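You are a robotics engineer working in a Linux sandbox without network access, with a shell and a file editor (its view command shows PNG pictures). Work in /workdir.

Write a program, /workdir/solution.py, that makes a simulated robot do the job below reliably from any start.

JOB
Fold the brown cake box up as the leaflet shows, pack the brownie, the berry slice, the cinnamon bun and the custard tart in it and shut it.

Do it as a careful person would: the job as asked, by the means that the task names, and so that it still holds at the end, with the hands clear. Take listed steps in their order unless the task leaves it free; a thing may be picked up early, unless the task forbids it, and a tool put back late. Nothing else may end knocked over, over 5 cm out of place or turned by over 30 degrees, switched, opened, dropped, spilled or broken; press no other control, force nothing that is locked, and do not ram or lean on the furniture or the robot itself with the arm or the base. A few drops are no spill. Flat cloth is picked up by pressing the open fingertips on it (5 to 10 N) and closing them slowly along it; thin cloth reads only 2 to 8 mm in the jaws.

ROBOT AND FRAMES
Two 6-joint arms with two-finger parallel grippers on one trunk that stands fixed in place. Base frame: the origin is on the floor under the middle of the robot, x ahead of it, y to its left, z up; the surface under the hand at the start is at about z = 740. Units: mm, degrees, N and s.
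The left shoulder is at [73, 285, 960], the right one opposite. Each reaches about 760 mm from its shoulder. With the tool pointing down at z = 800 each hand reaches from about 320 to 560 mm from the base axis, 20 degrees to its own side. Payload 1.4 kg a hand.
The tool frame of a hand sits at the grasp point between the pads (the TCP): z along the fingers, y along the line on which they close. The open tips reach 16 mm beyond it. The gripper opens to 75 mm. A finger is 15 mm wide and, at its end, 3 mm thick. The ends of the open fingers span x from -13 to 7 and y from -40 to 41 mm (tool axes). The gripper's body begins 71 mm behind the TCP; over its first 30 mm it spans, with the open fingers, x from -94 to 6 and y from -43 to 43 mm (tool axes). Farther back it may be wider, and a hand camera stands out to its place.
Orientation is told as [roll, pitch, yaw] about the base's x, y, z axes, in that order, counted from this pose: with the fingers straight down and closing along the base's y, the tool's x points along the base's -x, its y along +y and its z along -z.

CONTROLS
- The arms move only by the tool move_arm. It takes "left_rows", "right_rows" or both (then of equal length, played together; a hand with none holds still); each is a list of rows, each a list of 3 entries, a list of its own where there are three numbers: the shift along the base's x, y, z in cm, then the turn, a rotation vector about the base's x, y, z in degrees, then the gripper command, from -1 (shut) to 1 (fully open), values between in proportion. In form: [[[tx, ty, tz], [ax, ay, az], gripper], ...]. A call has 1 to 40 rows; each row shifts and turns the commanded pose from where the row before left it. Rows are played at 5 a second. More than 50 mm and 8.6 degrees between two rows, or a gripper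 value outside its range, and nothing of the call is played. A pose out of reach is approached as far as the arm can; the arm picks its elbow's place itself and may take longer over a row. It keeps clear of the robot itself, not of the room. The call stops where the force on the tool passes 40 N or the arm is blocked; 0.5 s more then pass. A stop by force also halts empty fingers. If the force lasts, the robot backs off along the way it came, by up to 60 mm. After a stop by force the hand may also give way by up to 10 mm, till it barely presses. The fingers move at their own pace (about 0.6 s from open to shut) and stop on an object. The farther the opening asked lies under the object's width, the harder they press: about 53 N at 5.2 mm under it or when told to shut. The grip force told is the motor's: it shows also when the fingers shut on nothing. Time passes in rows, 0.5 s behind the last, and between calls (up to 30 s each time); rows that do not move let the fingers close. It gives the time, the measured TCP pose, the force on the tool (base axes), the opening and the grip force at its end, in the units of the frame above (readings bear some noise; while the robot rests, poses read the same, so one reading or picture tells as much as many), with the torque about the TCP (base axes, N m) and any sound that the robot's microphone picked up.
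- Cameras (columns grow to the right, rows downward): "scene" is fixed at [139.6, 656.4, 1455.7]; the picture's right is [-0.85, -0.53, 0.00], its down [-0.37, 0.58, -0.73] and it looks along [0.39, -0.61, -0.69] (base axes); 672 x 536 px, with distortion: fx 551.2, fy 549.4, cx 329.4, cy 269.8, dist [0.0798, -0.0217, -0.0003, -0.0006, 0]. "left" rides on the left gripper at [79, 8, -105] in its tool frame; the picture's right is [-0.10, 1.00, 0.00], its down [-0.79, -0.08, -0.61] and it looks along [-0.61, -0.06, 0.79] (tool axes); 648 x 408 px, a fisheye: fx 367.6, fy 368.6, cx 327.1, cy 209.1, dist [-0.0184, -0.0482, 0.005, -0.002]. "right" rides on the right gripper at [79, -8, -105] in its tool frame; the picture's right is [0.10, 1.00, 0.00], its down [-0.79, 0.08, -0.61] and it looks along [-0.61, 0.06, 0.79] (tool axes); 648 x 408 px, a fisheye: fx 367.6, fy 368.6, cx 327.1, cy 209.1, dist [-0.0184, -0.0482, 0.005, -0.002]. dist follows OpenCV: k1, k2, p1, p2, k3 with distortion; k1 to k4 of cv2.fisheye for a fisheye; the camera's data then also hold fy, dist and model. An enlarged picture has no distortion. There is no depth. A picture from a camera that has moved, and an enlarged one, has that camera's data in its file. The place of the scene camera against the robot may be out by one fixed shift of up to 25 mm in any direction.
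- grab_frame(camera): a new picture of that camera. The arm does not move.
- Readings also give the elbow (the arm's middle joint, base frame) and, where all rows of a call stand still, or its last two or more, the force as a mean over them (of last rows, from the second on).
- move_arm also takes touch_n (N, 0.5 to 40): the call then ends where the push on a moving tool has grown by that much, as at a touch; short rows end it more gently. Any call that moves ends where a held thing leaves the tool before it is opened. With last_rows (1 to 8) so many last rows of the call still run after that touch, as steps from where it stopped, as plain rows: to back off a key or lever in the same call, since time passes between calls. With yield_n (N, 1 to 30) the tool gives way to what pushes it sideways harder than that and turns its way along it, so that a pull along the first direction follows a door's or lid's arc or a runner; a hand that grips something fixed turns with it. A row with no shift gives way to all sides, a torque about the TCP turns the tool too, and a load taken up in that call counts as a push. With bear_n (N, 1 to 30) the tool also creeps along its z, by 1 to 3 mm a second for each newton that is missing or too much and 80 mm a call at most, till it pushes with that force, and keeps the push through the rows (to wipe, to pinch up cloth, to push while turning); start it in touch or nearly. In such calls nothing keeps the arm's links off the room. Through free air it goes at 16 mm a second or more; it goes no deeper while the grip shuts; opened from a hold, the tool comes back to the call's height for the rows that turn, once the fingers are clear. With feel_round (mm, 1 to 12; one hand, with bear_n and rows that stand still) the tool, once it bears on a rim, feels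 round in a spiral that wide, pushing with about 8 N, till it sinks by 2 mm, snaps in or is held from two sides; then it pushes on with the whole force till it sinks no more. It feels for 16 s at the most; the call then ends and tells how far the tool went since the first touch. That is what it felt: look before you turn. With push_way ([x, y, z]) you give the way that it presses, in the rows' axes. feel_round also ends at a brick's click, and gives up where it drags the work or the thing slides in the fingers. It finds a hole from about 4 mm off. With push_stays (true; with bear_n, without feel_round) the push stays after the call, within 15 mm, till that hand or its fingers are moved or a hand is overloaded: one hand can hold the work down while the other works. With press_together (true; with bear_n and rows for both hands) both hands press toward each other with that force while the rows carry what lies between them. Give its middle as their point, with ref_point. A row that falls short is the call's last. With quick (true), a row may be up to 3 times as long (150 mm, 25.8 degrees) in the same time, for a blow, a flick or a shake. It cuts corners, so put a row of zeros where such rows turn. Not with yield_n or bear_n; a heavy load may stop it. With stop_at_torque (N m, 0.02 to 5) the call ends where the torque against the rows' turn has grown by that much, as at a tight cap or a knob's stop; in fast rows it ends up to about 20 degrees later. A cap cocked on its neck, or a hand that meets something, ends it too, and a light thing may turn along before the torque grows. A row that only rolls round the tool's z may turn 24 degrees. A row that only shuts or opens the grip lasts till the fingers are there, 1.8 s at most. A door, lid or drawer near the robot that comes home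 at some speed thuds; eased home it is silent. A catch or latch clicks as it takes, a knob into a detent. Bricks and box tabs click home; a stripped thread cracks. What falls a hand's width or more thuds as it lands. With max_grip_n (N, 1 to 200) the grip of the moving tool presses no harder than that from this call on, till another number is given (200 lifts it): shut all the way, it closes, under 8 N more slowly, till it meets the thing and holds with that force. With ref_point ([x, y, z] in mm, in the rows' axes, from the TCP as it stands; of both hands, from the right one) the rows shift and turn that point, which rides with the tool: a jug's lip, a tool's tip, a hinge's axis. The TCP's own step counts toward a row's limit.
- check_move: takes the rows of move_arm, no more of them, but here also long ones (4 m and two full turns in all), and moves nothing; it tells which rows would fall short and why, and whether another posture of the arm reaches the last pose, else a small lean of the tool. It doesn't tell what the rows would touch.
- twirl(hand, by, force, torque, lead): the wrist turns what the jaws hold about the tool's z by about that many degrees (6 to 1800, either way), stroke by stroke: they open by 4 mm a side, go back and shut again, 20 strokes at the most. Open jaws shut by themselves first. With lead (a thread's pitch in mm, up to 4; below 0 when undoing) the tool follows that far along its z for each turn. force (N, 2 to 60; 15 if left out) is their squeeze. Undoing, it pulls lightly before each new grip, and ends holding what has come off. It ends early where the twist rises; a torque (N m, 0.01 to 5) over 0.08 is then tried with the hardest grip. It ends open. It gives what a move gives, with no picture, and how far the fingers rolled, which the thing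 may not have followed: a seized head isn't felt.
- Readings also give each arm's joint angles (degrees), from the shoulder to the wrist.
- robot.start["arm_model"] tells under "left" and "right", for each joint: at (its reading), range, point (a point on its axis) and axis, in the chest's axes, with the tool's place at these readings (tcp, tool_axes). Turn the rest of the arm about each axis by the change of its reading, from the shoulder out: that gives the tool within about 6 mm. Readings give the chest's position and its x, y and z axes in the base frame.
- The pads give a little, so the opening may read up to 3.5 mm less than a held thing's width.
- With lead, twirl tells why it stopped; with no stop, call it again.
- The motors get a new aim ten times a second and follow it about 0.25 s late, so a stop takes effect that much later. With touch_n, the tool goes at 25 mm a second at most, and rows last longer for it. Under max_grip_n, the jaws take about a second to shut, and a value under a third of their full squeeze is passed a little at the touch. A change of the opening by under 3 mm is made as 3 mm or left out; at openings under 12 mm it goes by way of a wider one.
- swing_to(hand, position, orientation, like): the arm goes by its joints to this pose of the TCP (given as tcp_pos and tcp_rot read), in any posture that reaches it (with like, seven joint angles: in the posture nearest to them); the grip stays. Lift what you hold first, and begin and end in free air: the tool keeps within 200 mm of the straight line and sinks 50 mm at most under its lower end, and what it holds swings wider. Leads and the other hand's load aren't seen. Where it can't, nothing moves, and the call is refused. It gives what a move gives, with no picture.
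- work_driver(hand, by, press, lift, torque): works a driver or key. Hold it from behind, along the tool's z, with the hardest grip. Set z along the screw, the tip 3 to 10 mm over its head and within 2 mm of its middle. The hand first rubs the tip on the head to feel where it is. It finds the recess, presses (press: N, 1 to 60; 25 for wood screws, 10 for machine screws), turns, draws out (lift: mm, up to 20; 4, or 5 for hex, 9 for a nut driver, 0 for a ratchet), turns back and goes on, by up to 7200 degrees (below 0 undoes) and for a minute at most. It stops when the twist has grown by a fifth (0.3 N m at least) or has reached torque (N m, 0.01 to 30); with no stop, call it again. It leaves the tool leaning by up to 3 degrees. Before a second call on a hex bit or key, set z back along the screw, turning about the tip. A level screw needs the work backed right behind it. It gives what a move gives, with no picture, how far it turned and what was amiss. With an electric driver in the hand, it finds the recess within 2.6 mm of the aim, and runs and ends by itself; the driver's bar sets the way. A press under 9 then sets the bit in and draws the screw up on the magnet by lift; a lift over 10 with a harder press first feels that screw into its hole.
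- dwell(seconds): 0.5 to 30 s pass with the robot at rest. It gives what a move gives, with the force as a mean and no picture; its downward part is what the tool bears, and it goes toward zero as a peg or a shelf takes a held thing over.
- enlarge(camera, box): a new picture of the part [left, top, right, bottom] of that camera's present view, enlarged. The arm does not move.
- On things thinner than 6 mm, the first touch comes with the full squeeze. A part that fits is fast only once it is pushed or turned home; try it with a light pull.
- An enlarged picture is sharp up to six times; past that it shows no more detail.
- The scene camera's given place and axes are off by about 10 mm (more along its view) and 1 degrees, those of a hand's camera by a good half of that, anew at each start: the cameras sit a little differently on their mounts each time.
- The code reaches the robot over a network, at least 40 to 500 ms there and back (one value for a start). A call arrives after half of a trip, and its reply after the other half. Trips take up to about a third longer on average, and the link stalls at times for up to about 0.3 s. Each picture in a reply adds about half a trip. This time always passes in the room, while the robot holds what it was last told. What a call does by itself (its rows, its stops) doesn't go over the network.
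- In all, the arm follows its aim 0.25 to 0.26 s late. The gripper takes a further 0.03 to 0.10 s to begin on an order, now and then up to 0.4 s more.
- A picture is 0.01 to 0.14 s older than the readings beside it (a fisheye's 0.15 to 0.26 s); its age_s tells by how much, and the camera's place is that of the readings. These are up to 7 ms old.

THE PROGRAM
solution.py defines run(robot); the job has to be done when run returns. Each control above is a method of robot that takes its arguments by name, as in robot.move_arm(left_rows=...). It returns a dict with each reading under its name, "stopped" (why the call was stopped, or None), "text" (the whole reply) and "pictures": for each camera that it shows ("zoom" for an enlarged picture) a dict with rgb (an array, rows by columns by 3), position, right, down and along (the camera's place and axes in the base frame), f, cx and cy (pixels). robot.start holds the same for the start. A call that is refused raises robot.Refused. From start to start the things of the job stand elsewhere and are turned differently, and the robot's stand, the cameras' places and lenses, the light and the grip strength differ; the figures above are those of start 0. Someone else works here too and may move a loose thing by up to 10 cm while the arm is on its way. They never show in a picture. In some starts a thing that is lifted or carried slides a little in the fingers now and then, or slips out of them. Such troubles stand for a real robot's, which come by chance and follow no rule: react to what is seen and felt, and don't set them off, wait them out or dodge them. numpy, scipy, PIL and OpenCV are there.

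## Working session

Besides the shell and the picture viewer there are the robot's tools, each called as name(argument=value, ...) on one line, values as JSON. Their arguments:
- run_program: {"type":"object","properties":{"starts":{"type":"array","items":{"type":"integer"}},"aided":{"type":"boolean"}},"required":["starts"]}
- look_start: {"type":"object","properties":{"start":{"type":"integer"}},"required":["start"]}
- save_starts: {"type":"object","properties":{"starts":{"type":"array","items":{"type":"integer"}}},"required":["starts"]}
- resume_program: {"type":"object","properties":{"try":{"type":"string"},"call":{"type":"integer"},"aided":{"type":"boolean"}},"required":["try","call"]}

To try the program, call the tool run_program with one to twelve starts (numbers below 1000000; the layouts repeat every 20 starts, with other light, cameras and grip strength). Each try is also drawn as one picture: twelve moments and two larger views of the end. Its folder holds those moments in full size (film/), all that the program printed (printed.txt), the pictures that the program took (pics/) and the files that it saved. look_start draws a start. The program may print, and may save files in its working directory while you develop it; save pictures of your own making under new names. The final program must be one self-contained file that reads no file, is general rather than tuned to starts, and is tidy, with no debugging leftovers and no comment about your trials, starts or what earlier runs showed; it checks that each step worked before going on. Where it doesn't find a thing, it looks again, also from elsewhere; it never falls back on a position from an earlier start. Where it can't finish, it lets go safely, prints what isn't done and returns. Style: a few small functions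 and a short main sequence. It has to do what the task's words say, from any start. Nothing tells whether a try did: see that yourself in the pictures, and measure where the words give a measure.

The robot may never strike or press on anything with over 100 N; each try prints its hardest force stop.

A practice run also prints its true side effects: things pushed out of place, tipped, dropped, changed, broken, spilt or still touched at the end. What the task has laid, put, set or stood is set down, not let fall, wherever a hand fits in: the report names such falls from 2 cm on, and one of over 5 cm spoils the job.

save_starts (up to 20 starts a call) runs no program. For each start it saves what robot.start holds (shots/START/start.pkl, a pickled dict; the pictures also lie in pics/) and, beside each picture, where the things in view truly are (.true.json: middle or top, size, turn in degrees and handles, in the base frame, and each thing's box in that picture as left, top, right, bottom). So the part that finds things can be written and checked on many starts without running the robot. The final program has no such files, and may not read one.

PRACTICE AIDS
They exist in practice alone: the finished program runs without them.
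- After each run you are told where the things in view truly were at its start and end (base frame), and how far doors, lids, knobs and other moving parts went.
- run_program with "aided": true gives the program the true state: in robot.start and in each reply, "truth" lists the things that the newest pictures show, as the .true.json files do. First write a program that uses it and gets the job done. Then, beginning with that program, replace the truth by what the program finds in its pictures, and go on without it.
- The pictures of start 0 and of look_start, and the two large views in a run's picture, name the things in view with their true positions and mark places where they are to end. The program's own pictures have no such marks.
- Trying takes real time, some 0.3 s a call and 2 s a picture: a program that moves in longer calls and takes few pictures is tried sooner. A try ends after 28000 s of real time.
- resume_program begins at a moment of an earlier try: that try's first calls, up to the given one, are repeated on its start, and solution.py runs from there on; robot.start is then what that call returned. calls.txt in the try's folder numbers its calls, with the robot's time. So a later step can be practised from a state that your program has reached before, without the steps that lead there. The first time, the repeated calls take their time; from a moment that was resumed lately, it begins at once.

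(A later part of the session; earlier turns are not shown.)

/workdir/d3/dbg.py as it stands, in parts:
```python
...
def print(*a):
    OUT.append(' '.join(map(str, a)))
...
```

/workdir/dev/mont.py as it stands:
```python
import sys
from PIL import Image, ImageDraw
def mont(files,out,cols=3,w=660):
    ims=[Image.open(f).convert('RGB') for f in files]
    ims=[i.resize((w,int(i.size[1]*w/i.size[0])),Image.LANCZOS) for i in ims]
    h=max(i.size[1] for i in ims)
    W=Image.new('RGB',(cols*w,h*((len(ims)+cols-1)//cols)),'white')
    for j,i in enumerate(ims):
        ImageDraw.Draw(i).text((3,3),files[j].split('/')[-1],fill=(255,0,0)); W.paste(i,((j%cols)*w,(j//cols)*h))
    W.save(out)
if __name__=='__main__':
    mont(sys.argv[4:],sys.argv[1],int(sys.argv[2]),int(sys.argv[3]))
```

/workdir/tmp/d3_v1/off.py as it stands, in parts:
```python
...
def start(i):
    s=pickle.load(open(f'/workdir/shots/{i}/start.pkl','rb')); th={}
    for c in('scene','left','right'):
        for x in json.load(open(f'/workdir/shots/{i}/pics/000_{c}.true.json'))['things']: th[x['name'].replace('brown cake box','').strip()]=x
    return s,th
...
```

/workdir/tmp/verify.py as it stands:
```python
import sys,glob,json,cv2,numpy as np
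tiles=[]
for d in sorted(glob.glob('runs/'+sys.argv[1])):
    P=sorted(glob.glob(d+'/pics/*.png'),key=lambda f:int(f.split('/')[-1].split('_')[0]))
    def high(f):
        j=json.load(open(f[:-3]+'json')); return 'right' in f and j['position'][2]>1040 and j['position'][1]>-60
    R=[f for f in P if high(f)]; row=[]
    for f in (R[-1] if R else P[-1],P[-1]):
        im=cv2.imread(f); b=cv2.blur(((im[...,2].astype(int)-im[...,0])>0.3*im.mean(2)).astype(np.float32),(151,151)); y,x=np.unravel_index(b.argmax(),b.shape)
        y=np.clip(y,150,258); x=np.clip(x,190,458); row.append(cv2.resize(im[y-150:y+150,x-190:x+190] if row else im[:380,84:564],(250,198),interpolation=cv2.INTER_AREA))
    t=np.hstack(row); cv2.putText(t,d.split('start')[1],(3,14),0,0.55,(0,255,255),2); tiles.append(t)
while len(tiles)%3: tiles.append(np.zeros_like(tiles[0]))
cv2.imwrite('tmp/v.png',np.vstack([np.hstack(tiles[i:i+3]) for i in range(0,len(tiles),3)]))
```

run_program(starts=[340,341,342,343,344,345,346,347,348,349])

```text
start 340: the program ran to its end; ended at 1541 s after 633 calls; force stops 0; side effects: none; picture: runs/105_start340/film.png
truly, at the start (base frame, mm): brown cake box middle [326.0, 50.0, 741.0], turned -36.0 degrees; brownie middle [448.0, -179.0, 759.0], turned -60.0 degrees; brown cake box inside top [327.0, 51.0, 743.0], turned -36.0 degrees; berry slice middle [490.0, -258.0, 759.0], turned -66.0 degrees; cinnamon bun middle [365.0, -223.0, 761.0], turned -43.0 degrees; custard tart middle [407.0, -300.0, 759.0], turned -63.0 degrees; serving slate middle [428.0, -240.0, 744.0], turned -63.0 degrees; brown cake box right front ear middle [349.0, -111.0, 741.0], turned to -0.0 degrees (shut 90.0, open 0.0); brown cake box front wall middle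 [258.0, -46.0, 741.0], turned to -0.0 degrees (shut 90.0, open 0.0); brown cake box wall top middle [241.0, -69.0, 741.0], turned to -0.0 degrees (shut 90.0, open 0.0); brown cake box left front ear middle [167.0, 20.0, 741.0], turned to -0.0 degrees (shut 90.0, open 0.0); brown cake box left side middle [235.0, 115.0, 741.0], turned to 0.0 degrees (shut 90.0, open 0.0); brown cake box inner wall middle [224.0, -92.0, 741.0], turned to 0.0 degrees (shut 90.0, open 0.0); brown cake box right side middle [417.0, -16.0, 741.0], turned to 0.0 degrees (shut 90.0, open 0.0); brown cake box back wall middle [395.0, 145.0, 741.0], turned to -0.0 degrees (shut 90.0, open 0.0); brown cake box left back ear middle [304.0, 210.0, 741.0], turned to 0.0 degrees (shut 90.0, open 0.0)
truly, at the end (base frame, mm): serving slate middle [428.0, -240.0, 744.0], turned -63.0 degrees; brown cake box left back ear middle [352.0, 198.0, 767.0], turned to 89.5 degrees (shut 90.0, open 0.0)
truly, parts that move: brown cake box right front ear turns from 90 (shut) to 0 (open) degrees: -0 at the start, -24 to 162.1 on the way, 89.6 at the end; brown cake box front wall turns from 90 (shut) to 0 (open) degrees: -0 at the start, -0 to 90.6 on the way, 89.5 at the end; brown cake box wall top turns from 90 (shut) to 0 (open) degrees: -0 at the start, -0 to 97.9 on the way, 84.9 at the end; brown cake box left front ear turns from 90 (shut) to 0 (open) degrees: -0 at the start, -0 to 163.9 on the way, 89.6 at the end; brown cake box left side turns from 90 (shut) to 0 (open) degrees: 0 at the start, 0 to 133.2 on the way, 89.6 at the end; brown cake box inner wall turns from 90 (shut) to 0 (open) degrees: 0 at the start, 0 to 109.6 on the way, 94.3 at the end; brown cake box right side turns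 from 90 (shut) to 0 (open) degrees: 0 at the start, 0 to 148.7 on the way, 89.6 at the end; brown cake box back wall turns from 90 (shut) to 0 (open) degrees: -0 at the start, -1.4 to 90.6 on the way, 87.7 at the end
The box is folded, packed and shut.

start 341: the program ran to its end; ended at 1401 s after 582 calls; force stops 2, the hardest at 49 N; side effects: none; picture: runs/105_start341/film.png
truly, at the start (base frame, mm): brown cake box middle [342.0, 42.0, 741.0], turned 4.0 degrees; brownie middle [450.0, -200.0, 759.0], turned 31.0 degrees; brown cake box inside top [342.0, 44.0, 743.0], turned 4.0 degrees; berry slice middle [529.0, -158.0, 759.0], turned 25.0 degrees; cinnamon bun middle [495.0, -283.0, 761.0], turned 48.0 degrees; custard tart middle [572.0, -240.0, 759.0], turned 28.0 degrees; brown cake box left side middle [230.0, 34.0, 741.0], turned to -0.0 degrees (shut 90.0, open 0.0); brown cake box left back ear middle [222.0, 151.0, 741.0], turned to 0.0 degrees (shut 90.0, open 0.0); brown cake box left front ear middle [239.0, -83.0, 741.0], turned to -0.0 degrees (shut 90.0, open 0.0); brown cake box back wall middle [334.0, 159.0, 741.0], turned to -0.0 degrees (shut 90.0, open 0.0); brown cake box front wall middle [351.0, -75.0, 741.0], turned to -0.0 degrees (shut 90.0, open 0.0); brown cake box wall top middle [353.0, -104.0, 741.0], turned to -0.0 degrees (shut 90.0, open 0.0); brown cake box inner wall middle [355.0, -132.0, 741.0], turned to 0.0 degrees (shut 90.0, open 0.0); brown cake box right side middle [454.0, 50.0, 741.0], turned to 0.0 degrees (shut 90.0, open 0.0); serving slate middle [512.0, -220.0, 744.0], turned 28.0 degrees; brown cake box right back ear middle [445.0, 167.0, 741.0], turned to 0.0 degrees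 (shut 90.0, open 0.0)
truly, at the end (base frame, mm): brown cake box middle [375.0, 82.0, 741.0], turned -27.0 degrees; brown cake box left back ear middle [363.0, 187.0, 767.0], turned to 89.5 degrees (shut 90.0, open 0.0)
truly, parts that move: brown cake box left side turns from 90 (shut) to 0 (open) degrees: -0 at the start, -0 to 134.8 on the way, 89.9 at the end; brown cake box left back ear turns from 90 (shut) to 0 (open) degrees: 0 at the start, -1.2 to 165.6 on the way, 89.5 at the end; brown cake box left front ear turns from 90 (shut) to 0 (open) degrees: -0 at the start, -1.2 to 163 on the way, 89.6 at the end; brown cake box back wall turns from 90 (shut) to 0 (open) degrees: -0 at the start, -1.4 to 90.5 on the way, 87.7 at the end; brown cake box front wall turns from 90 (shut) to 0 (open) degrees: -0 at the start, -0 to 90.6 on the way, 89.5 at the end; brown cake box wall top turns from 90 (shut) to 0 (open) degrees: -0 at the start, -0 to 98.2 on the way, 81.9 at the end; brown cake box inner wall turns from 90 (shut) to 0 (open) degrees: 0 at the start, 0 to 108.4 on the way, 97.2 at the end; brown cake box right side turns from 90 (shut) to 0 (open) degrees: 0 at the start, 0 to 150 on the way, 89.6 at the end
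Another try to raise the right side wall: the left hand ran into something.
Another try to pack a cake: the custard tart is not where it was.
The box is folded, packed and shut.

start 342: the program ran to its end; ended at 1275 s after 577 calls; force stops 0; side effects: none; picture: runs/105_start342/film.png
truly, at the start (base frame, mm): brown cake box middle [469.0, 113.0, 741.0], turned 15.0 degrees; brownie middle [667.0, -244.0, 759.0], turned 168.0 degrees; brown cake box inside top [469.0, 115.0, 743.0], turned 15.0 degrees; berry slice middle [581.0, -223.0, 759.0], turned 162.0 degrees; cinnamon bun middle [690.0, -153.0, 761.0], turned -175.0 degrees; custard tart middle [604.0, -133.0, 759.0], turned 165.0 degrees; brown cake box left side middle [361.0, 84.0, 741.0], turned to 0.0 degrees (shut 90.0, open 0.0); brown cake box left back ear middle [331.0, 196.0, 741.0], turned to 0.0 degrees (shut 90.0, open 0.0); brown cake box back wall middle [439.0, 226.0, 741.0], turned to -0.0 degrees (shut 90.0, open 0.0); brown cake box left front ear middle [392.0, -30.0, 741.0], turned to -0.0 degrees (shut 90.0, open 0.0); brown cake box left lid wing middle [310.0, 311.0, 741.0], turned to 0.0 degrees (shut 90.0, open 0.0); brown cake box front wall middle [500.0, 0.0, 741.0], turned to -0.0 degrees (shut 90.0, open 0.0); brown cake box lid middle [409.0, 334.0, 741.0], turned to 0.0 degrees (shut 90.0, open 0.0); brown cake box wall top middle [508.0, -28.0, 741.0], turned to -0.0 degrees (shut 90.0, open 0.0); brown cake box right side middle [578.0, 143.0, 741.0], turned to 0.0 degrees (shut 90.0, open 0.0); brown cake box inner wall middle [515.0, -55.0, 741.0], turned to 0.0 degrees (shut 90.0, open 0.0)
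truly, at the end (base frame, mm): 
truly, parts that move: brown cake box left side turns from 90 (shut) to 0 (open) degrees: 0 at the start, 0 to 135 on the way, 90.6 at the end; brown cake box left back ear turns from 90 (shut) to 0 (open) degrees: 0 at the start, -1.3 to 166.5 on the way, 89.5 at the end; brown cake box back wall turns from 90 (shut) to 0 (open) degrees: -0 at the start, -1.5 to 90.5 on the way, 87.7 at the end; brown cake box left front ear turns from 90 (shut) to 0 (open) degrees: -0 at the start, -1.3 to 163.5 on the way, 89.6 at the end; brown cake box left lid wing turns from 90 (shut) to 0 (open) degrees: 0 at the start, 0 to 172 on the way, 96 at the end; brown cake box front wall turns from 90 (shut) to 0 (open) degrees: -0 at the start, -0 to 90.7 on the way, 89.5 at the end; brown cake box lid turns from 90 (shut) to 0 (open) degrees: 0 at the start, -1 to 104.1 on the way, 94.5 at the end; brown cake box wall top turns from 90 (shut) to 0 (open) degrees: -0 at the start, -0 to 98.3 on the way, 82.3 at the end
Another try to pack a cake: the cake is not in the hand.
The box is folded, packed and shut.

start 343: the program ran to its end; ended at 1450 s after 569 calls; force stops 1, the hardest at 46 N; side effects: none; picture: runs/105_start343/film.png
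truly, at the start (base frame, mm): brown cake box middle [284.0, -35.0, 741.0], turned -13.0 degrees; brownie middle [447.0, -247.0, 759.0], turned -48.0 degrees; brown cake box inside top [284.0, -33.0, 743.0], turned -13.0 degrees; berry slice middle [503.0, -316.0, 759.0], turned -54.0 degrees; cinnamon bun middle [374.0, -307.0, 761.0], turned -31.0 degrees; custard tart middle [431.0, -374.0, 759.0], turned -51.0 degrees; brown cake box left side middle [174.0, -11.0, 741.0], turned to 0.0 degrees (shut 90.0, open 0.0); brown cake box front wall middle [258.0, -150.0, 741.0], turned to -0.0 degrees (shut 90.0, open 0.0); brown cake box right side middle [393.0, -60.0, 741.0], turned to 0.0 degrees (shut 90.0, open 0.0); brown cake box back wall middle [309.0, 79.0, 741.0], turned to -0.0 degrees (shut 90.0, open 0.0); brown cake box wall top middle [252.0, -178.0, 741.0], turned to -0.0 degrees (shut 90.0, open 0.0); brown cake box left front ear middle [149.0, -125.0, 741.0], turned to -0.0 degrees (shut 90.0, open 0.0); brown cake box right front ear middle [367.0, -174.0, 741.0], turned to -0.0 degrees (shut 90.0, open 0.0); brown cake box left back ear middle [200.0, 103.0, 741.0], turned to 0.0 degrees (shut 90.0, open 0.0); brown cake box inner wall middle [245.0, -205.0, 741.0], turned to 0.0 degrees (shut 90.0, open 0.0); brown cake box right back ear middle [418.0, 54.0, 741.0], turned to 0.0 degrees (shut 90.0, open 0.0)
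truly, at the end (base frame, mm): serving slate middle [439.0, -311.0, 744.0], turned -51.0 degrees
truly, parts that move: brown cake box left side turns from 90 (shut) to 0 (open) degrees: 0 at the start, 0 to 134.1 on the way, 90.2 at the end; brown cake box front wall turns from 90 (shut) to 0 (open) degrees: -0 at the start, -0 to 90.6 on the way, 89.5 at the end; brown cake box right side turns from 90 (shut) to 0 (open) degrees: 0 at the start, 0 to 149.4 on the way, 89.6 at the end; brown cake box back wall turns from 90 (shut) to 0 (open) degrees: -0 at the start, -1.9 to 90.5 on the way, 87.7 at the end; brown cake box wall top turns from 90 (shut) to 0 (open) degrees: -0 at the start, -0 to 98.3 on the way, 83.1 at the end; brown cake box left front ear turns from 90 (shut) to 0 (open) degrees: -0 at the start, -0 to 162.4 on the way, 89.6 at the end; brown cake box right front ear turns from 90 (shut) to 0 (open) degrees: -0 at the start, -25.5 to 163.2 on the way, 89.6 at the end; brown cake box left back ear turns from 90 (shut) to 0 (open) degrees: 0 at the start, 0 to 165.7 on the way, 89.5 at the end
Another try to raise the right side wall: the left hand ran into something.
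The box is folded, packed and shut.

start 344: the program ran to its end; ended at 1274 s after 582 calls; force stops 0; side effects: none; picture: runs/105_start344/film.png
truly, at the start (base frame, mm): brown cake box middle [300.0, 149.0, 741.0], turned 22.0 degrees; brownie middle [419.0, -92.0, 759.0], turned -3.0 degrees; brown cake box inside top [299.0, 151.0, 743.0], turned 22.0 degrees; berry slice middle [508.0, -101.0, 759.0], turned -9.0 degrees; cinnamon bun middle [410.0, -186.0, 761.0], turned 14.0 degrees; custard tart middle [498.0, -193.0, 759.0], turned -6.0 degrees; brown cake box front wall middle [344.0, 40.0, 741.0], turned to -0.0 degrees (shut 90.0, open 0.0); brown cake box wall top middle [354.0, 13.0, 741.0], turned to -0.0 degrees (shut 90.0, open 0.0); brown cake box left side middle [196.0, 107.0, 741.0], turned to 0.0 degrees (shut 90.0, open 0.0); brown cake box left front ear middle [240.0, -2.0, 741.0], turned to -0.0 degrees (shut 90.0, open 0.0); brown cake box right side middle [404.0, 191.0, 741.0], turned to 0.0 degrees (shut 90.0, open 0.0); brown cake box inner wall middle [365.0, -13.0, 741.0], turned to -0.0 degrees (shut 90.0, open 0.0); brown cake box right front ear middle [448.0, 81.0, 741.0], turned to -0.0 degrees (shut 90.0, open 0.0); brown cake box back wall middle [257.0, 258.0, 741.0], turned to -0.0 degrees (shut 90.0, open 0.0); serving slate middle [459.0, -143.0, 744.0], turned -6.0 degrees; brown cake box left back ear middle [153.0, 216.0, 741.0], turned to 0.0 degrees (shut 90.0, open 0.0)
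truly, at the end (base frame, mm): brown cake box middle [363.0, 121.0, 741.0], turned -21.0 degrees; brown cake box left back ear middle [340.0, 225.0, 767.0], turned to 89.5 degrees (shut 90.0, open 0.0); brown cake box back wall middle [396.0, 208.0, 767.0], turned to 87.7 degrees (shut 90.0, open 0.0)
truly, parts that move: brown cake box front wall turns from 90 (shut) to 0 (open) degrees: -0 at the start, -0 to 90.6 on the way, 89.5 at the end; brown cake box wall top turns from 90 (shut) to 0 (open) degrees: -0 at the start, -0 to 98.4 on the way, 84.3 at the end; brown cake box left side turns from 90 (shut) to 0 (open) degrees: 0 at the start, 0 to 131.9 on the way, 89.6 at the end; brown cake box left front ear turns from 90 (shut) to 0 (open) degrees: -0 at the start, -0 to 161.5 on the way, 89.6 at the end; brown cake box right side turns from 90 (shut) to 0 (open) degrees: 0 at the start, 0 to 148.4 on the way, 89.6 at the end; brown cake box inner wall turns from 90 (shut) to 0 (open) degrees: -0 at the start, -0 to 104.7 on the way, 94.9 at the end; brown cake box right front ear turns from 90 (shut) to 0 (open) degrees: -0 at the start, -23 to 159.9 on the way, 89.6 at the end; brown cake box back wall turns from 90 (shut) to 0 (open) degrees: -0 at the start, -2 to 90.5 on the way, 87.7 at the end
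The box is folded, packed and shut.

start 345: the program ran to its end; ended at 1261 s after 604 calls; force stops 0; side effects: none; picture: runs/105_start345/film.png
truly, at the start (base frame, mm): brown cake box middle [423.0, 240.0, 741.0], turned 2.0 degrees; brownie middle [516.0, -66.0, 759.0], turned -34.0 degrees; brown cake box inside top [423.0, 242.0, 743.0], turned 2.0 degrees; berry slice middle [587.0, -119.0, 759.0], turned -40.0 degrees; cinnamon bun middle [459.0, -141.0, 761.0], turned -17.0 degrees; custard tart middle [530.0, -193.0, 759.0], turned -37.0 degrees; brown cake box left front ear middle [315.0, 120.0, 741.0], turned to -0.0 degrees (shut 90.0, open 0.0); brown cake box front wall middle [427.0, 123.0, 741.0], turned to -0.0 degrees (shut 90.0, open 0.0); brown cake box wall top middle [427.0, 94.0, 741.0], turned to -0.0 degrees (shut 90.0, open 0.0); brown cake box left side middle [311.0, 237.0, 741.0], turned to 0.0 degrees (shut 90.0, open 0.0); brown cake box inner wall middle [428.0, 66.0, 741.0], turned to 0.0 degrees (shut 90.0, open 0.0); brown cake box right front ear middle [538.0, 126.0, 741.0], turned to -0.0 degrees (shut 90.0, open 0.0); brown cake box left back ear middle [308.0, 354.0, 741.0], turned to 0.0 degrees (shut 90.0, open 0.0); brown cake box right side middle [535.0, 243.0, 741.0], turned to 0.0 degrees (shut 90.0, open 0.0); brown cake box back wall middle [420.0, 358.0, 741.0], turned to -0.0 degrees (shut 90.0, open 0.0); serving slate middle [524.0, -130.0, 744.0], turned -37.0 degrees
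truly, at the end (base frame, mm): brown cake box left back ear middle [354.0, 193.0, 767.0], turned to 89.5 degrees (shut 90.0, open 0.0)
truly, parts that move: brown cake box left front ear turns from 90 (shut) to 0 (open) degrees: -0 at the start, -0 to 163.6 on the way, 89.6 at the end; brown cake box front wall turns from 90 (shut) to 0 (open) degrees: -0 at the start, -0 to 90.6 on the way, 89.5 at the end; brown cake box wall top turns from 90 (shut) to 0 (open) degrees: -0 at the start, -0 to 98.2 on the way, 85.3 at the end; brown cake box left side turns from 90 (shut) to 0 (open) degrees: 0 at the start, 0 to 130.5 on the way, 89.6 at the end; brown cake box inner wall turns from 90 (shut) to 0 (open) degrees: 0 at the start, 0 to 109.7 on the way, 93.9 at the end; brown cake box right front ear turns from 90 (shut) to 0 (open) degrees: -0 at the start, -24.6 to 163.3 on the way, 89.6 at the end; brown cake box left back ear turns from 90 (shut) to 0 (open) degrees: 0 at the start, 0 to 166.4 on the way, 89.5 at the end; brown cake box right side turns from 90 (shut) to 0 (open) degrees: 0 at the start, 0 to 149.1 on the way, 89.6 at the end
The box is folded, packed and shut.

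start 346: the program ran to its end; ended at 1645 s after 771 calls; force stops 1, the hardest at 41 N; side effects: none; picture: runs/105_start346/film.png
truly, at the start (base frame, mm): brown cake box middle [374.0, 293.0, 741.0], turned -22.0 degrees; brownie middle [354.0, -113.0, 759.0], turned 72.0 degrees; brown cake box inside top [375.0, 295.0, 743.0], turned -22.0 degrees; berry slice middle [384.0, -29.0, 759.0], turned 66.0 degrees; cinnamon bun middle [442.0, -145.0, 761.0], turned 89.0 degrees; custard tart middle [471.0, -62.0, 759.0], turned 69.0 degrees; brown cake box front wall middle [330.0, 185.0, 741.0], turned to -0.0 degrees (shut 90.0, open 0.0); brown cake box wall top middle [319.0, 158.0, 741.0], turned to -0.0 degrees (shut 90.0, open 0.0); brown cake box left front ear middle [226.0, 227.0, 741.0], turned to -0.0 degrees (shut 90.0, open 0.0); brown cake box left side middle [270.0, 336.0, 741.0], turned to 0.0 degrees (shut 90.0, open 0.0); brown cake box inner wall middle [309.0, 132.0, 741.0], turned to 0.0 degrees (shut 90.0, open 0.0); brown cake box right front ear middle [434.0, 142.0, 741.0], turned to -0.0 degrees (shut 90.0, open 0.0); brown cake box right side middle [478.0, 251.0, 741.0], turned to 0.0 degrees (shut 90.0, open 0.0); brown cake box back wall middle [418.0, 402.0, 741.0], turned to -0.0 degrees (shut 90.0, open 0.0); brown cake box left back ear middle [314.0, 444.0, 741.0], turned to 0.0 degrees (shut 90.0, open 0.0); brown cake box right back ear middle [522.0, 360.0, 741.0], turned to 0.0 degrees (shut 90.0, open 0.0)
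truly, at the end (base frame, mm): brown cake box left back ear middle [339.0, 231.0, 767.0], turned to 89.5 degrees (shut 90.0, open 0.0); brown cake box back wall middle [397.0, 239.0, 767.0], turned to 87.7 degrees (shut 90.0, open 0.0)
truly, parts that move: brown cake box front wall turns from 90 (shut) to 0 (open) degrees: -0 at the start, -0 to 90.7 on the way, 89.5 at the end; brown cake box wall top turns from 90 (shut) to 0 (open) degrees: -0 at the start, -0 to 98.3 on the way, 84.2 at the end; brown cake box left front ear turns from 90 (shut) to 0 (open) degrees: -0 at the start, -0 to 161.9 on the way, 89.6 at the end; brown cake box left side turns from 90 (shut) to 0 (open) degrees: 0 at the start, 0 to 129.7 on the way, 89.8 at the end; brown cake box inner wall turns from 90 (shut) to 0 (open) degrees: 0 at the start, 0 to 109.1 on the way, 95 at the end; brown cake box right front ear turns from 90 (shut) to 0 (open) degrees: -0 at the start, -26 to 161 on the way, 89.6 at the end; brown cake box right side turns from 90 (shut) to 0 (open) degrees: 0 at the start, 0 to 149.7 on the way, 89.6 at the end; brown cake box back wall turns from 90 (shut) to 0 (open) degrees: -0 at the start, -1.4 to 90.5 on the way, 87.7 at the end
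Another try to raise the left side wall: the left hand ran into something.
The box is folded, packed and shut.

start 347: the program ran to its end; ended at 1276 s after 573 calls; force stops 0; side effects: none; picture: runs/105_start347/film.png
truly, at the start (base frame, mm): brown cake box middle [458.0, 45.0, 741.0], turned -2.0 degrees; brownie middle [534.0, -316.0, 759.0], turned -176.0 degrees; brown cake box inside top [458.0, 47.0, 743.0], turned -2.0 degrees; berry slice middle [445.0, -317.0, 759.0], turned 178.0 degrees; cinnamon bun middle [533.0, -222.0, 761.0], turned -159.0 degrees; custard tart middle [445.0, -224.0, 759.0], turned -179.0 degrees; brown cake box left side middle [346.0, 49.0, 741.0], turned to 0.0 degrees (shut 90.0, open 0.0); brown cake box left front ear middle [343.0, -69.0, 741.0], turned to -0.0 degrees (shut 90.0, open 0.0); brown cake box left back ear middle [350.0, 165.0, 741.0], turned to 0.0 degrees (shut 90.0, open 0.0); brown cake box front wall middle [455.0, -72.0, 741.0], turned to -0.0 degrees (shut 90.0, open 0.0); brown cake box wall top middle [454.0, -101.0, 741.0], turned to -0.0 degrees (shut 90.0, open 0.0); brown cake box back wall middle [462.0, 163.0, 741.0], turned to -0.0 degrees (shut 90.0, open 0.0); brown cake box inner wall middle [453.0, -129.0, 741.0], turned to 0.0 degrees (shut 90.0, open 0.0); brown cake box left lid wing middle [363.0, 281.0, 741.0], turned to 0.0 degrees (shut 90.0, open 0.0); brown cake box right side middle [570.0, 42.0, 741.0], turned to 0.0 degrees (shut 90.0, open 0.0); brown cake box right front ear middle [567.0, -75.0, 741.0], turned to -0.0 degrees (shut 90.0, open 0.0)
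truly, at the end (base frame, mm): brown cake box left back ear middle [365.0, 195.0, 767.0], turned to 89.5 degrees (shut 90.0, open 0.0); serving slate middle [489.0, -270.0, 744.0], turned -179.0 degrees
truly, parts that move: brown cake box left side turns from 90 (shut) to 0 (open) degrees: 0 at the start, 0 to 130 on the way, 89.7 at the end; brown cake box left front ear turns from 90 (shut) to 0 (open) degrees: -0 at the start, -0 to 164 on the way, 89.6 at the end; brown cake box left back ear turns from 90 (shut) to 0 (open) degrees: 0 at the start, 0 to 164.3 on the way, 89.5 at the end; brown cake box front wall turns from 90 (shut) to 0 (open) degrees: -0 at the start, -0 to 90.7 on the way, 89.5 at the end; brown cake box wall top turns from 90 (shut) to 0 (open) degrees: -0 at the start, -0 to 98.1 on the way, 82.4 at the end; brown cake box back wall turns from 90 (shut) to 0 (open) degrees: -0 at the start, -1.5 to 90.5 on the way, 87.7 at the end; brown cake box inner wall turns from 90 (shut) to 0 (open) degrees: 0 at the start, 0 to 109.6 on the way, 96.8 at the end; brown cake box left lid wing turns from 90 (shut) to 0 (open) degrees: 0 at the start, 0 to 172 on the way, 96.4 at the end
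The box is folded, packed and shut.

start 348: the program ran to its end; ended at 1303 s after 630 calls; force stops 0; side effects: cinnamon bun was let fall 4 cm into its place; picture: runs/105_start348/film.png
truly, at the start (base frame, mm): brown cake box middle [421.0, 246.0, 741.0], turned -10.0 degrees; brownie middle [485.0, -137.0, 759.0], turned -7.0 degrees; brown cake box inside top [421.0, 247.0, 743.0], turned -10.0 degrees; berry slice middle [573.0, -152.0, 759.0], turned -13.0 degrees; cinnamon bun middle [469.0, -230.0, 761.0], turned 10.0 degrees; custard tart middle [556.0, -244.0, 759.0], turned -10.0 degrees; brown cake box inner wall middle [389.0, 74.0, 741.0], turned to 0.0 degrees (shut 90.0, open 0.0); brown cake box wall top middle [394.0, 102.0, 741.0], turned to -0.0 degrees (shut 90.0, open 0.0); brown cake box left front ear middle [290.0, 150.0, 741.0], turned to -0.0 degrees (shut 90.0, open 0.0); brown cake box front wall middle [400.0, 130.0, 741.0], turned to -0.0 degrees (shut 90.0, open 0.0); serving slate middle [521.0, -191.0, 744.0], turned -10.0 degrees; brown cake box left side middle [311.0, 266.0, 741.0], turned to 0.0 degrees (shut 90.0, open 0.0); brown cake box right front ear middle [510.0, 110.0, 741.0], turned to -0.0 degrees (shut 90.0, open 0.0); brown cake box right side middle [531.0, 225.0, 741.0], turned to 0.0 degrees (shut 90.0, open 0.0); brown cake box left back ear middle [332.0, 381.0, 741.0], turned to 0.0 degrees (shut 90.0, open 0.0); brown cake box back wall middle [442.0, 361.0, 741.0], turned to -0.0 degrees (shut 90.0, open 0.0)
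truly, at the end (base frame, mm): 
truly, parts that move: brown cake box inner wall turns from 90 (shut) to 0 (open) degrees: 0 at the start, 0 to 109.7 on the way, 96.2 at the end; brown cake box wall top turns from 90 (shut) to 0 (open) degrees: -0 at the start, -0 to 96.9 on the way, 83 at the end; brown cake box left front ear turns from 90 (shut) to 0 (open) degrees: -0 at the start, -0 to 165.5 on the way, 89.6 at the end; brown cake box front wall turns from 90 (shut) to 0 (open) degrees: -0 at the start, -0 to 90.7 on the way, 89.5 at the end; brown cake box left side turns from 90 (shut) to 0 (open) degrees: 0 at the start, 0 to 133.2 on the way, 90 at the end; brown cake box right front ear turns from 90 (shut) to 0 (open) degrees: -0 at the start, -24 to 162 on the way, 89.6 at the end; brown cake box right side turns from 90 (shut) to 0 (open) degrees: 0 at the start, 0 to 148.8 on the way, 89.6 at the end; brown cake box left back ear turns from 90 (shut) to 0 (open) degrees: 0 at the start, 0 to 165.2 on the way, 89.5 at the end
Another try to pack a cake: the cake is not in the hand.
Another try to pack a cake: the cake is not in the hand.
The box is folded, packed and shut.

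start 349: the program ran to its end; ended at 1212 s after 554 calls; force stops 0; side effects: none; picture: runs/105_start349/film.png
truly, at the start (base frame, mm): brown cake box middle [364.0, 199.0, 741.0], turned 18.0 degrees; brownie middle [397.0, -235.0, 759.0], turned -59.0 degrees; brown cake box inside top [363.0, 201.0, 743.0], turned 18.0 degrees; berry slice middle [439.0, -313.0, 759.0], turned -65.0 degrees; cinnamon bun middle [314.0, -279.0, 761.0], turned -42.0 degrees; custard tart middle [356.0, -356.0, 759.0], turned -62.0 degrees; brown cake box left front ear middle [294.0, 53.0, 741.0], turned to -0.0 degrees (shut 90.0, open 0.0); brown cake box front wall middle [400.0, 88.0, 741.0], turned to -0.0 degrees (shut 90.0, open 0.0); brown cake box wall top middle [409.0, 61.0, 741.0], turned to -0.0 degrees (shut 90.0, open 0.0); serving slate middle [377.0, -296.0, 744.0], turned -62.0 degrees; brown cake box inner wall middle [418.0, 34.0, 741.0], turned to 0.0 degrees (shut 90.0, open 0.0); brown cake box left side middle [257.0, 164.0, 741.0], turned to 0.0 degrees (shut 90.0, open 0.0); brown cake box right front ear middle [507.0, 123.0, 741.0], turned to -0.0 degrees (shut 90.0, open 0.0); brown cake box right side middle [470.0, 234.0, 741.0], turned to 0.0 degrees (shut 90.0, open 0.0); brown cake box left back ear middle [221.0, 275.0, 741.0], turned to 0.0 degrees (shut 90.0, open 0.0); brown cake box back wall middle [327.0, 311.0, 741.0], turned to -0.0 degrees (shut 90.0, open 0.0)
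truly, at the end (base frame, mm): serving slate middle [377.0, -296.0, 744.0], turned -62.0 degrees; brown cake box left back ear middle [358.0, 181.0, 767.0], turned to 89.5 degrees (shut 90.0, open 0.0)
truly, parts that move: brown cake box left front ear turns from 90 (shut) to 0 (open) degrees: -0 at the start, -0 to 162.9 on the way, 89.6 at the end; brown cake box front wall turns from 90 (shut) to 0 (open) degrees: -0 at the start, -0 to 90.7 on the way, 89.5 at the end; brown cake box wall top turns from 90 (shut) to 0 (open) degrees: -0 at the start, -0 to 98.2 on the way, 83.3 at the end; brown cake box inner wall turns from 90 (shut) to 0 (open) degrees: 0 at the start, 0 to 108.9 on the way, 95.8 at the end; brown cake box left side turns from 90 (shut) to 0 (open) degrees: 0 at the start, 0 to 131.7 on the way, 90 at the end; brown cake box right front ear turns from 90 (shut) to 0 (open) degrees: -0 at the start, -24.9 to 163 on the way, 89.6 at the end; brown cake box right side turns from 90 (shut) to 0 (open) degrees: 0 at the start, 0 to 149.2 on the way, 89.6 at the end; brown cake box left back ear turns from 90 (shut) to 0 (open) degrees: 0 at the start, 0 to 166.1 on the way, 89.5 at the end
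The box is folded, packed and shut.
```

```bash
cd /workdir && python3 tmp/verify.py '105_*'
```

```text
(no output)
```

View /workdir/tmp/v.png

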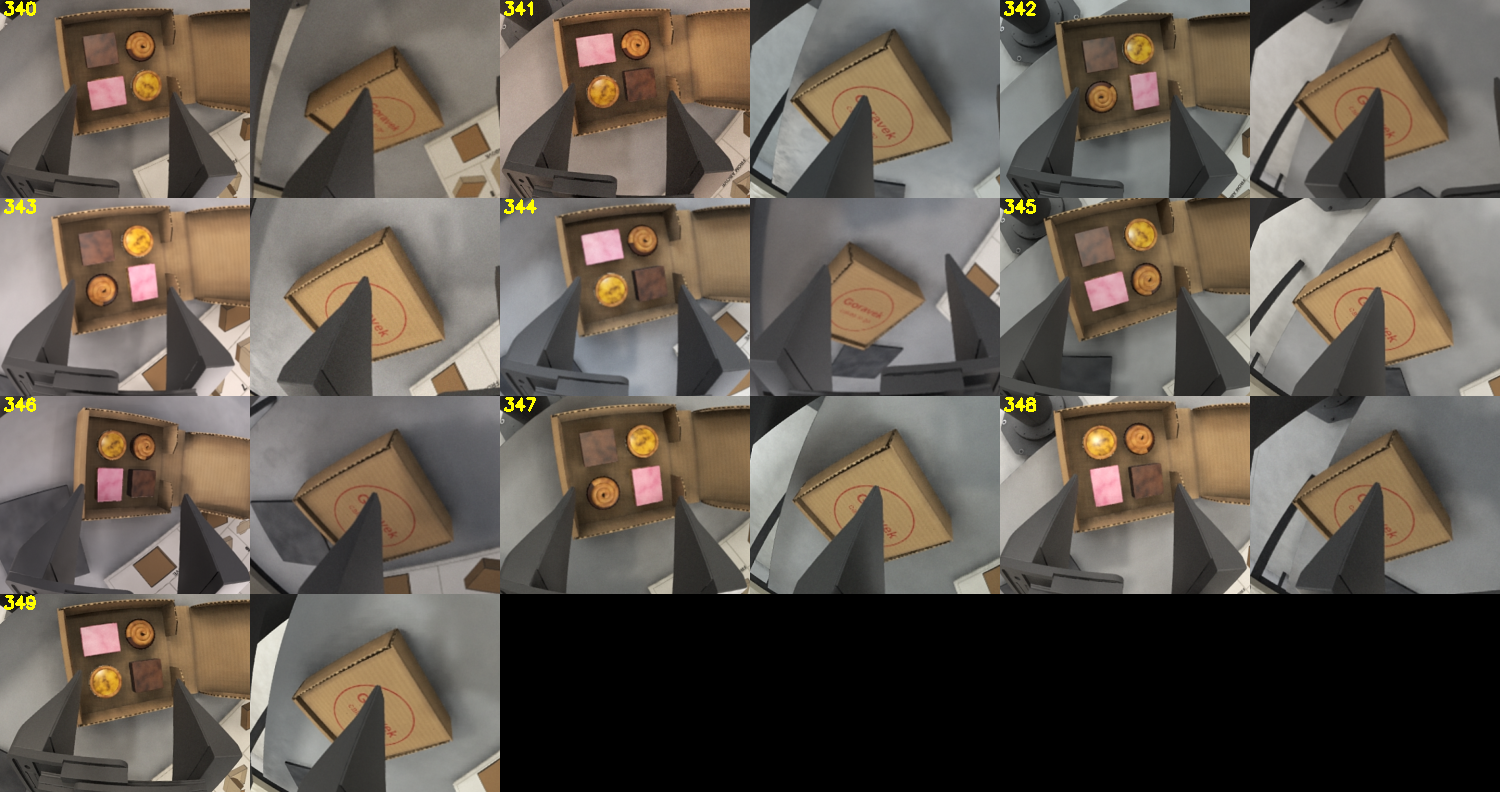

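```bash
cd /workdir && for s in 342 348; do python3 - <<E
import json,glob
L=[l.split() for l in open('runs/105_start$s/calls.txt')]
t=[float(l[1]) for l in L]
n=len(L)
print($s, ' '.join(('%s:%s'%(l[0],'P') if l[3]=='grab_frame' else '%.1f'%(t[i]-t[i-1])) for i,l in enumerate(L) if n-150<i<n-28))
E
done; ls runs/105_start348/pics | grep png | tail -32 | tr '\n' ' '; ls tmp/*.py | tr '\n' ' '
```

```text
342 4.6 3.0 6.2 432:P 9.3 1.1 435:P 5.8 2.1 438:P 1.3 0.9 1.0 0.9 1.8 0.9 5.3 2.4 7.0 3.7 3.0 3.0 451:P 3.0 453:P 2.1 455:P 2.1 457:P 3.5 459:P 5.5 2.1 462:P 1.3 0.9 1.8 5.1 1.9 4.0 0.9 2.2 1.0 1.3 2.1 2.0 5.7 476:P 3.1 478:P 4.3 2.1 481:P 1.2 1.8 0.9 5.0 1.9 5.6 1.0 2.1 0.9 1.0 0.9 1.0 1.4 2.1 2.0 5.6 498:P 3.1 500:P 5.2 2.1 503:P 1.3 1.8 0.9 1.0 1.0 1.0 5.3 1.9 5.6 0.9 1.0 0.9 2.2 1.1 1.0 0.9 1.4 2.1 2.0 5.7 524:P 3.0 526:P 5.5 2.1 529:P 1.4 1.8 5.3 2.0 3.9 0.9 1.0 0.9 1.0 2.1 1.0 1.1 1.4 2.1 1.9 6.7 546:P 4.1 548:P 2.1
348 482:P 2.0 2.2 3.2 1.8 3.2 1.3 1.6 2.3 491:P 8.1 4.4 3.0 3.3 496:P 2.8 498:P 1.8 500:P 1.9 502:P 3.4 504:P 3.1 2.0 507:P 1.1 0.8 0.8 0.7 1.6 5.0 1.8 7.0 0.8 2.4 3.2 3.6 2.7 5.5 522:P 2.8 524:P 3.9 1.8 527:P 1.0 0.8 0.8 1.5 0.8 5.2 1.8 3.9 2.0 0.9 0.7 1.2 2.0 2.0 4.5 543:P 2.8 545:P 4.2 2.0 548:P 1.1 0.8 0.8 1.6 5.1 1.8 3.8 2.0 1.2 2.0 1.9 5.4 561:P 2.8 563:P 5.1 1.8 566:P 1.1 1.6 0.8 5.5 1.8 6.0 3.6 2.6 0.8 4.9 577:P 2.9 579:P 3.7 1.8 582:P 0.9 0.8 0.8 0.8 1.6 0.8 4.6 1.7 3.8 0.8 0.8 2.0 1.2 1.9 2.0 4.5 599:P 4.1 601:P 1.8
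492_left.png 499_left.png 508_left.png 510_left.png 520_left.png 522_left.png 529_left.png 536_left.png 545_left.png 550_right.png 552_right.png 554_right.png 556_right.png 559_right.png 562_right.png 577_right.png 579_right.png 582_right.png 599_right.png 601_right.png 604_right.png 618_right.png 620_right.png 623_right.png 634_right.png 636_right.png 639_right.png 657_right.png 659_right.png 662_left.png 671_right.png 688_left.png tmp/b1.py tmp/c1.py tmp/c2.py tmp/c3.py tmp/c4.py tmp/c5.py tmp/c6.py tmp/c7.py tmp/c8.py tmp/c9.py tmp/cakes_before_exp.py tmp/cakes_old.py tmp/cs1.py tmp/cs2.py tmp/cs3.py tmp/cs4.py tmp/cs5.py tmp/cs6.py tmp/dr1.py tmp/e.py tmp/ed.py tmp/f1.py tmp/f2.py tmp/fc1.py tmp/fc2.py tmp/final_try.py tmp/final_v1.py tmp/final_v2.py tmp/final_v3.py tmp/final_v4.py tmp/fing.py tmp/fing2.py tmp/fing3.py tmp/fing4.py tmp/fitout.py tmp/g1.py tmp/geo.py tmp/h1.py tmp/k1.py tmp/kin0.py tmp/l1.py tmp/l2.py tmp/l3.py tmp/lay.py tmp/lays.py tmp/m1.py tmp/m2.py tmp/m3.py tmp/maps.py tmp/o1.py tmp/o2.py tmp/o3.py tmp/o4.py tmp/o5.py tmp/o6.py tmp/o7.py tmp/o8.py tmp/ortho.py tmp/p1.py tmp/p10.py tmp/p2.py tmp/p3.py tmp/p4.py tmp/p5.py tmp/p6.py tmp/p7.py tmp/p8.py tmp/p9.py tmp/q.py tmp/q1.py tmp/q2.py tmp/q3.py tmp/q4.py tmp/q5.py tmp/r1.py tmp/r2.py tmp/rp.py tmp/s1.py tmp/sh1.py tmp/sv.py tmp/t.py tmp/t1.py tmp/t2.py tmp/t3.py tmp/t4.py tmp/t5.py tmp/tr.py tmp/tr1.py tmp/verify.py tmp/w1.py tmp/wb1.py tmp/wb2.py tmp/wb3.py 
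```

```bash
cd /workdir && sed -n '505,520p' runs/105_start348/calls.txt | tr '\n' ';'; python3 dev/mont.py tmp/m.png 3 430 runs/105_start348/pics/{562,577,582,623,634,636}_right.png; cat runs/101_start329/solution.py | tail -40
```

```text
505 1032.0 s move_arm;506 1034.0 s move_arm;507 1034.1 s grab_frame;508 1035.2 s move_arm;509 1036.0 s move_arm;510 1036.8 s move_arm;511 1037.5 s move_arm;512 1039.1 s move_arm;513 1044.1 s move_arm;514 1045.9 s move_arm;515 1052.9 s move_arm;516 1053.7 s move_arm;517 1056.1 s move_arm;518 1059.3 s move_arm;519 1062.9 s move_arm;520 1065.6 s move_arm;def run(robot):
    def go(widths, **k):
        r = robot.move_arm(right_rows=[[[0, 0, 0], [0, 0, 0], w / 37.5 - 1] for w in widths], **k)
        return '%.1f/%.1f' % (r['right_width'], r['right_gripper_force']), r['clock']
    for cap in (1, 1.5, 2, 3):
        out = []
        for _ in range(24):
            s, t2 = go([0] * 15, max_grip_n=cap)
            t = go([75] * 3, max_grip_n=200)[1]
            out.append((s, t))
        print(cap, '%.1fs' % (out[-1][1] - out[-2][1]), *[s for s, _ in out])
        if cap == 1: print('rows', [go([0], max_grip_n=1) for _ in range(5)], go([75] * 3, max_grip_n=200))
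```

View /workdir/tmp/m.png

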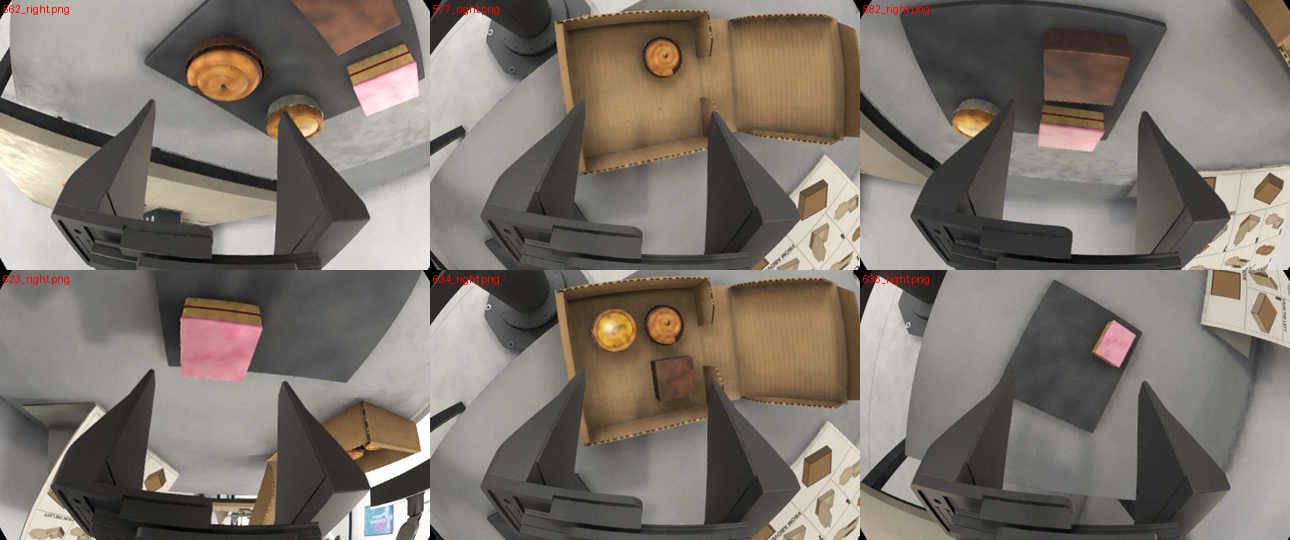

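```bash
cd /workdir && cat > solution.py <<'E'
import numpy as np
def run(robot):
    def s(r): return '%.1f/%.1f' % (r['right_width'], r['right_gripper_force']) + ('!' if r.get('stopped') else '')
    def go(rows, **k):
        return robot.move_arm(right_rows=[[list(map(float, d)), [0, 0, 0], w / 37.5 - 1] for d, w in rows], **k)
    O = (0, 0, 0)
    print('start', s(robot.start), robot.start['right_tcp_pos'])
    w = robot.start['right_width'] - 0.3
    print('hold', *[s(go([(O, w)])) for _ in range(8)])
    for cap in (2, 2.5, 3):
        out = []
        for _ in range(14):
            go([(O, 75)] * 3, max_grip_n=200)
            r = go([(O, 0)] * 15, max_grip_n=cap); w = r['right_width'] - 0.3
            f = np.mean([go([(O, w)])['right_gripper_force'] for _ in range(4)])
            out.append(s(r) + '>%.1f' % f)
        print(cap, *out)
E
```

```text
(no output)
```

resume_program(try="105_start348", call=513)

```text
start 348: the program ran to its end; ended at 1455 s after 260 calls; force stops 0; side effects: cinnamon bun is still touched; picture: runs/106_start348/film.png
truly, at the start (base frame, mm): brown cake box middle [421.0, 246.0, 741.0], turned -10.0 degrees; brownie middle [485.0, -137.0, 759.0], turned -7.0 degrees; brown cake box inside top [421.0, 247.0, 743.0], turned -10.0 degrees; berry slice middle [573.0, -152.0, 759.0], turned -13.0 degrees; cinnamon bun middle [469.0, -230.0, 761.0], turned 10.0 degrees; custard tart middle [556.0, -244.0, 759.0], turned -10.0 degrees; brown cake box inner wall middle [389.0, 74.0, 741.0], turned to 0.0 degrees (shut 90.0, open 0.0); brown cake box wall top middle [394.0, 102.0, 741.0], turned to -0.0 degrees (shut 90.0, open 0.0); brown cake box left front ear middle [290.0, 150.0, 741.0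], turned to -0.0 degrees (shut 90.0, open 0.0); brown cake box front wall middle [400.0, 130.0, 741.0], turned to -0.0 degrees (shut 90.0, open 0.0); serving slate middle [521.0, -191.0, 744.0], turned -10.0 degrees; brown cake box left side middle [311.0, 266.0, 741.0], turned to 0.0 degrees (shut 90.0, open 0.0); brown cake box right front ear middle [510.0, 110.0, 741.0], turned to -0.0 degrees (shut 90.0, open 0.0); brown cake box right side middle [531.0, 225.0, 741.0], turned to 0.0 degrees (shut 90.0, open 0.0); brown cake box left back ear middle [332.0, 381.0, 741.0], turned to 0.0 degrees (shut 90.0, open 0.0); brown cake box back wall middle [442.0, 361.0, 741.0], turned to -0.0 degrees (shut 90.0, open 0.0)
truly, at the end (base frame, mm): brown cake box middle [377.0, 86.0, 741.0], turned -26.0 degrees; brownie middle [485.0, -137.0, 759.0], turned -7.0 degrees; brown cake box inside top [378.0, 87.0, 743.0], turned -26.0 degrees; berry slice middle [573.0, -152.0, 759.0], turned -13.0 degrees; cinnamon bun middle [468.0, -232.0, 762.0], turned 11.0 degrees; custard tart middle [556.0, -244.0, 759.0], turned -10.0 degrees; serving slate middle [521.0, -191.0, 744.0], turned -10.0 degrees; brown cake box right front ear middle [389.0, -19.0, 768.0], turned to 89.6 degrees (shut 90.0, open 0.0); brown cake box front wall middle [336.0, 3.0, 767.0], turned to 89.5 degrees (shut 90.0, open 0.0); brown cake box wall top middle [337.0, 6.0, 793.0], turned to 83.0 degrees (shut 90.0, open 0.0); brown cake box inner wall middle [339.0, 10.0, 768.0], turned to 96.2 degrees (shut 90.0, open 0.0); brown cake box right side middle [455.0, 47.0, 767.0], turned to 89.0 degrees (shut 90.0, open 0.0); brown cake box left front ear middle [286.0, 32.0, 767.0], turned to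 89.6 degrees (shut 90.0, open 0.0); brown cake box left lid wing middle [383.0, 277.0, 840.0], turned to 96.4 degrees (shut 90.0, open 0.0); brown cake box lid flap middle [478.0, 289.0, 917.0], turned to 59.3 degrees (shut 90.0, open 0.0); brown cake box right back ear middle [468.0, 138.0, 767.0], turned to 91.4 degrees (shut 90.0, open 0.0)
truly, parts that move: brown cake box inner wall turns from 90 (shut) to 0 (open) degrees: 0 at the start, 0 to 109.7 on the way, 96.2 at the end; brown cake box wall top turns from 90 (shut) to 0 (open) degrees: -0 at the start, -0 to 96.9 on the way, 83 at the end; brown cake box left front ear turns from 90 (shut) to 0 (open) degrees: -0 at the start, -0 to 165.5 on the way, 89.6 at the end; brown cake box front wall turns from 90 (shut) to 0 (open) degrees: -0 at the start, -0 to 90.7 on the way, 89.5 at the end; brown cake box left side turns from 90 (shut) to 0 (open) degrees: 0 at the start, 0 to 133.2 on the way, 90 at the end; brown cake box right front ear turns from 90 (shut) to 0 (open) degrees: -0 at the start, -24 to 162 on the way, 89.6 at the end; brown cake box right side turns from 90 (shut) to 0 (open) degrees: 0 at the start, 0 to 148.8 on the way, 89 at the end; brown cake box left back ear turns from 90 (shut) to 0 (open) degrees: 0 at the start, 0 to 165.2 on the way, 89.7 at the end
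start 49.0/1.4 [465.6, -229.9, 772.3]
hold 49.0/1.1 49.0/1.6 49.0/0.9 49.0/1.2 49.0/1.2 49.0/1.5 49.0/1.7 49.0/1.5
2 49.3/1.5>1.0 47.6/1.6>2.0 47.3/1.8>2.2 47.4/1.5>2.1 47.6/1.5>1.9 49.0/1.4>1.5 47.4/1.8>1.6 47.4/1.7>1.8 47.3/2.1>2.4 47.6/1.9>1.9 49.0/1.7>1.4 47.4/2.1>1.9 47.6/1.9>1.7 47.3/1.7>2.0
2.5 47.6/2.0>1.8 45.6/3.1>3.1 47.4/1.5>1.9 46.8/2.5>2.4 47.3/2.2>2.2 47.4/1.7>2.0 47.4/1.4>2.0 47.6/1.4>1.9 47.3/1.6>1.8 47.4/2.2>1.9 47.3/2.2>2.1 47.6/1.7>1.9 47.3/2.5>2.1 47.4/1.9>1.6
3 47.3/1.9>2.1 47.4/2.1>1.7 47.4/2.2>2.1 46.6/2.9>2.4 47.4/2.1>2.1 43.4/4.6>4.8 43.5/4.6>4.7 43.4/4.7>4.8 43.2/4.6>4.7 43.0/4.9>4.9 43.4/4.3>4.3 44.4/3.4>3.6 44.0/3.8>3.8 44.2/3.8>3.3
```

```bash
cd /workdir && cat > solution.py <<'E'
import numpy as np
def run(robot):
    def s(r): return '%.1f/%.1f' % (r['right_width'], r['right_gripper_force']) + ('!' if r.get('stopped') else '')
    def go(rows, **k):
        return robot.move_arm(right_rows=[[list(map(float, d)), [0, 0, 0], w / 37.5 - 1] for d, w in rows], **k)
    O = (0, 0, 0)
    w = robot.start['right_width'] - 0.3
    print('lift', s(go([((0, 0, 0.9), w)] * 2)))
    print('shake', *[s(go([((0, d, 0), w) for d in (-2, -2, 2, 2) * 3])) for _ in range(5)])
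    print('regrip', *[s(go([(O, 0)] * 15, max_grip_n=2)) + ' ' + s(go([((0, d, 0), w) for d in (-1, 1)])) for _ in range(4)])
    print('down', s(go([((0, 0, -0.9), w)] * 2)))
    for _ in range(12):
        go([(O, 75)] * 3, max_grip_n=200)
        print(*[s(go([(O, 0)] * (15 if cap < 2 else 8), max_grip_n=cap)) for cap in (1.5, 2, 2.5, 3)])
E
```

```text
(no output)
```

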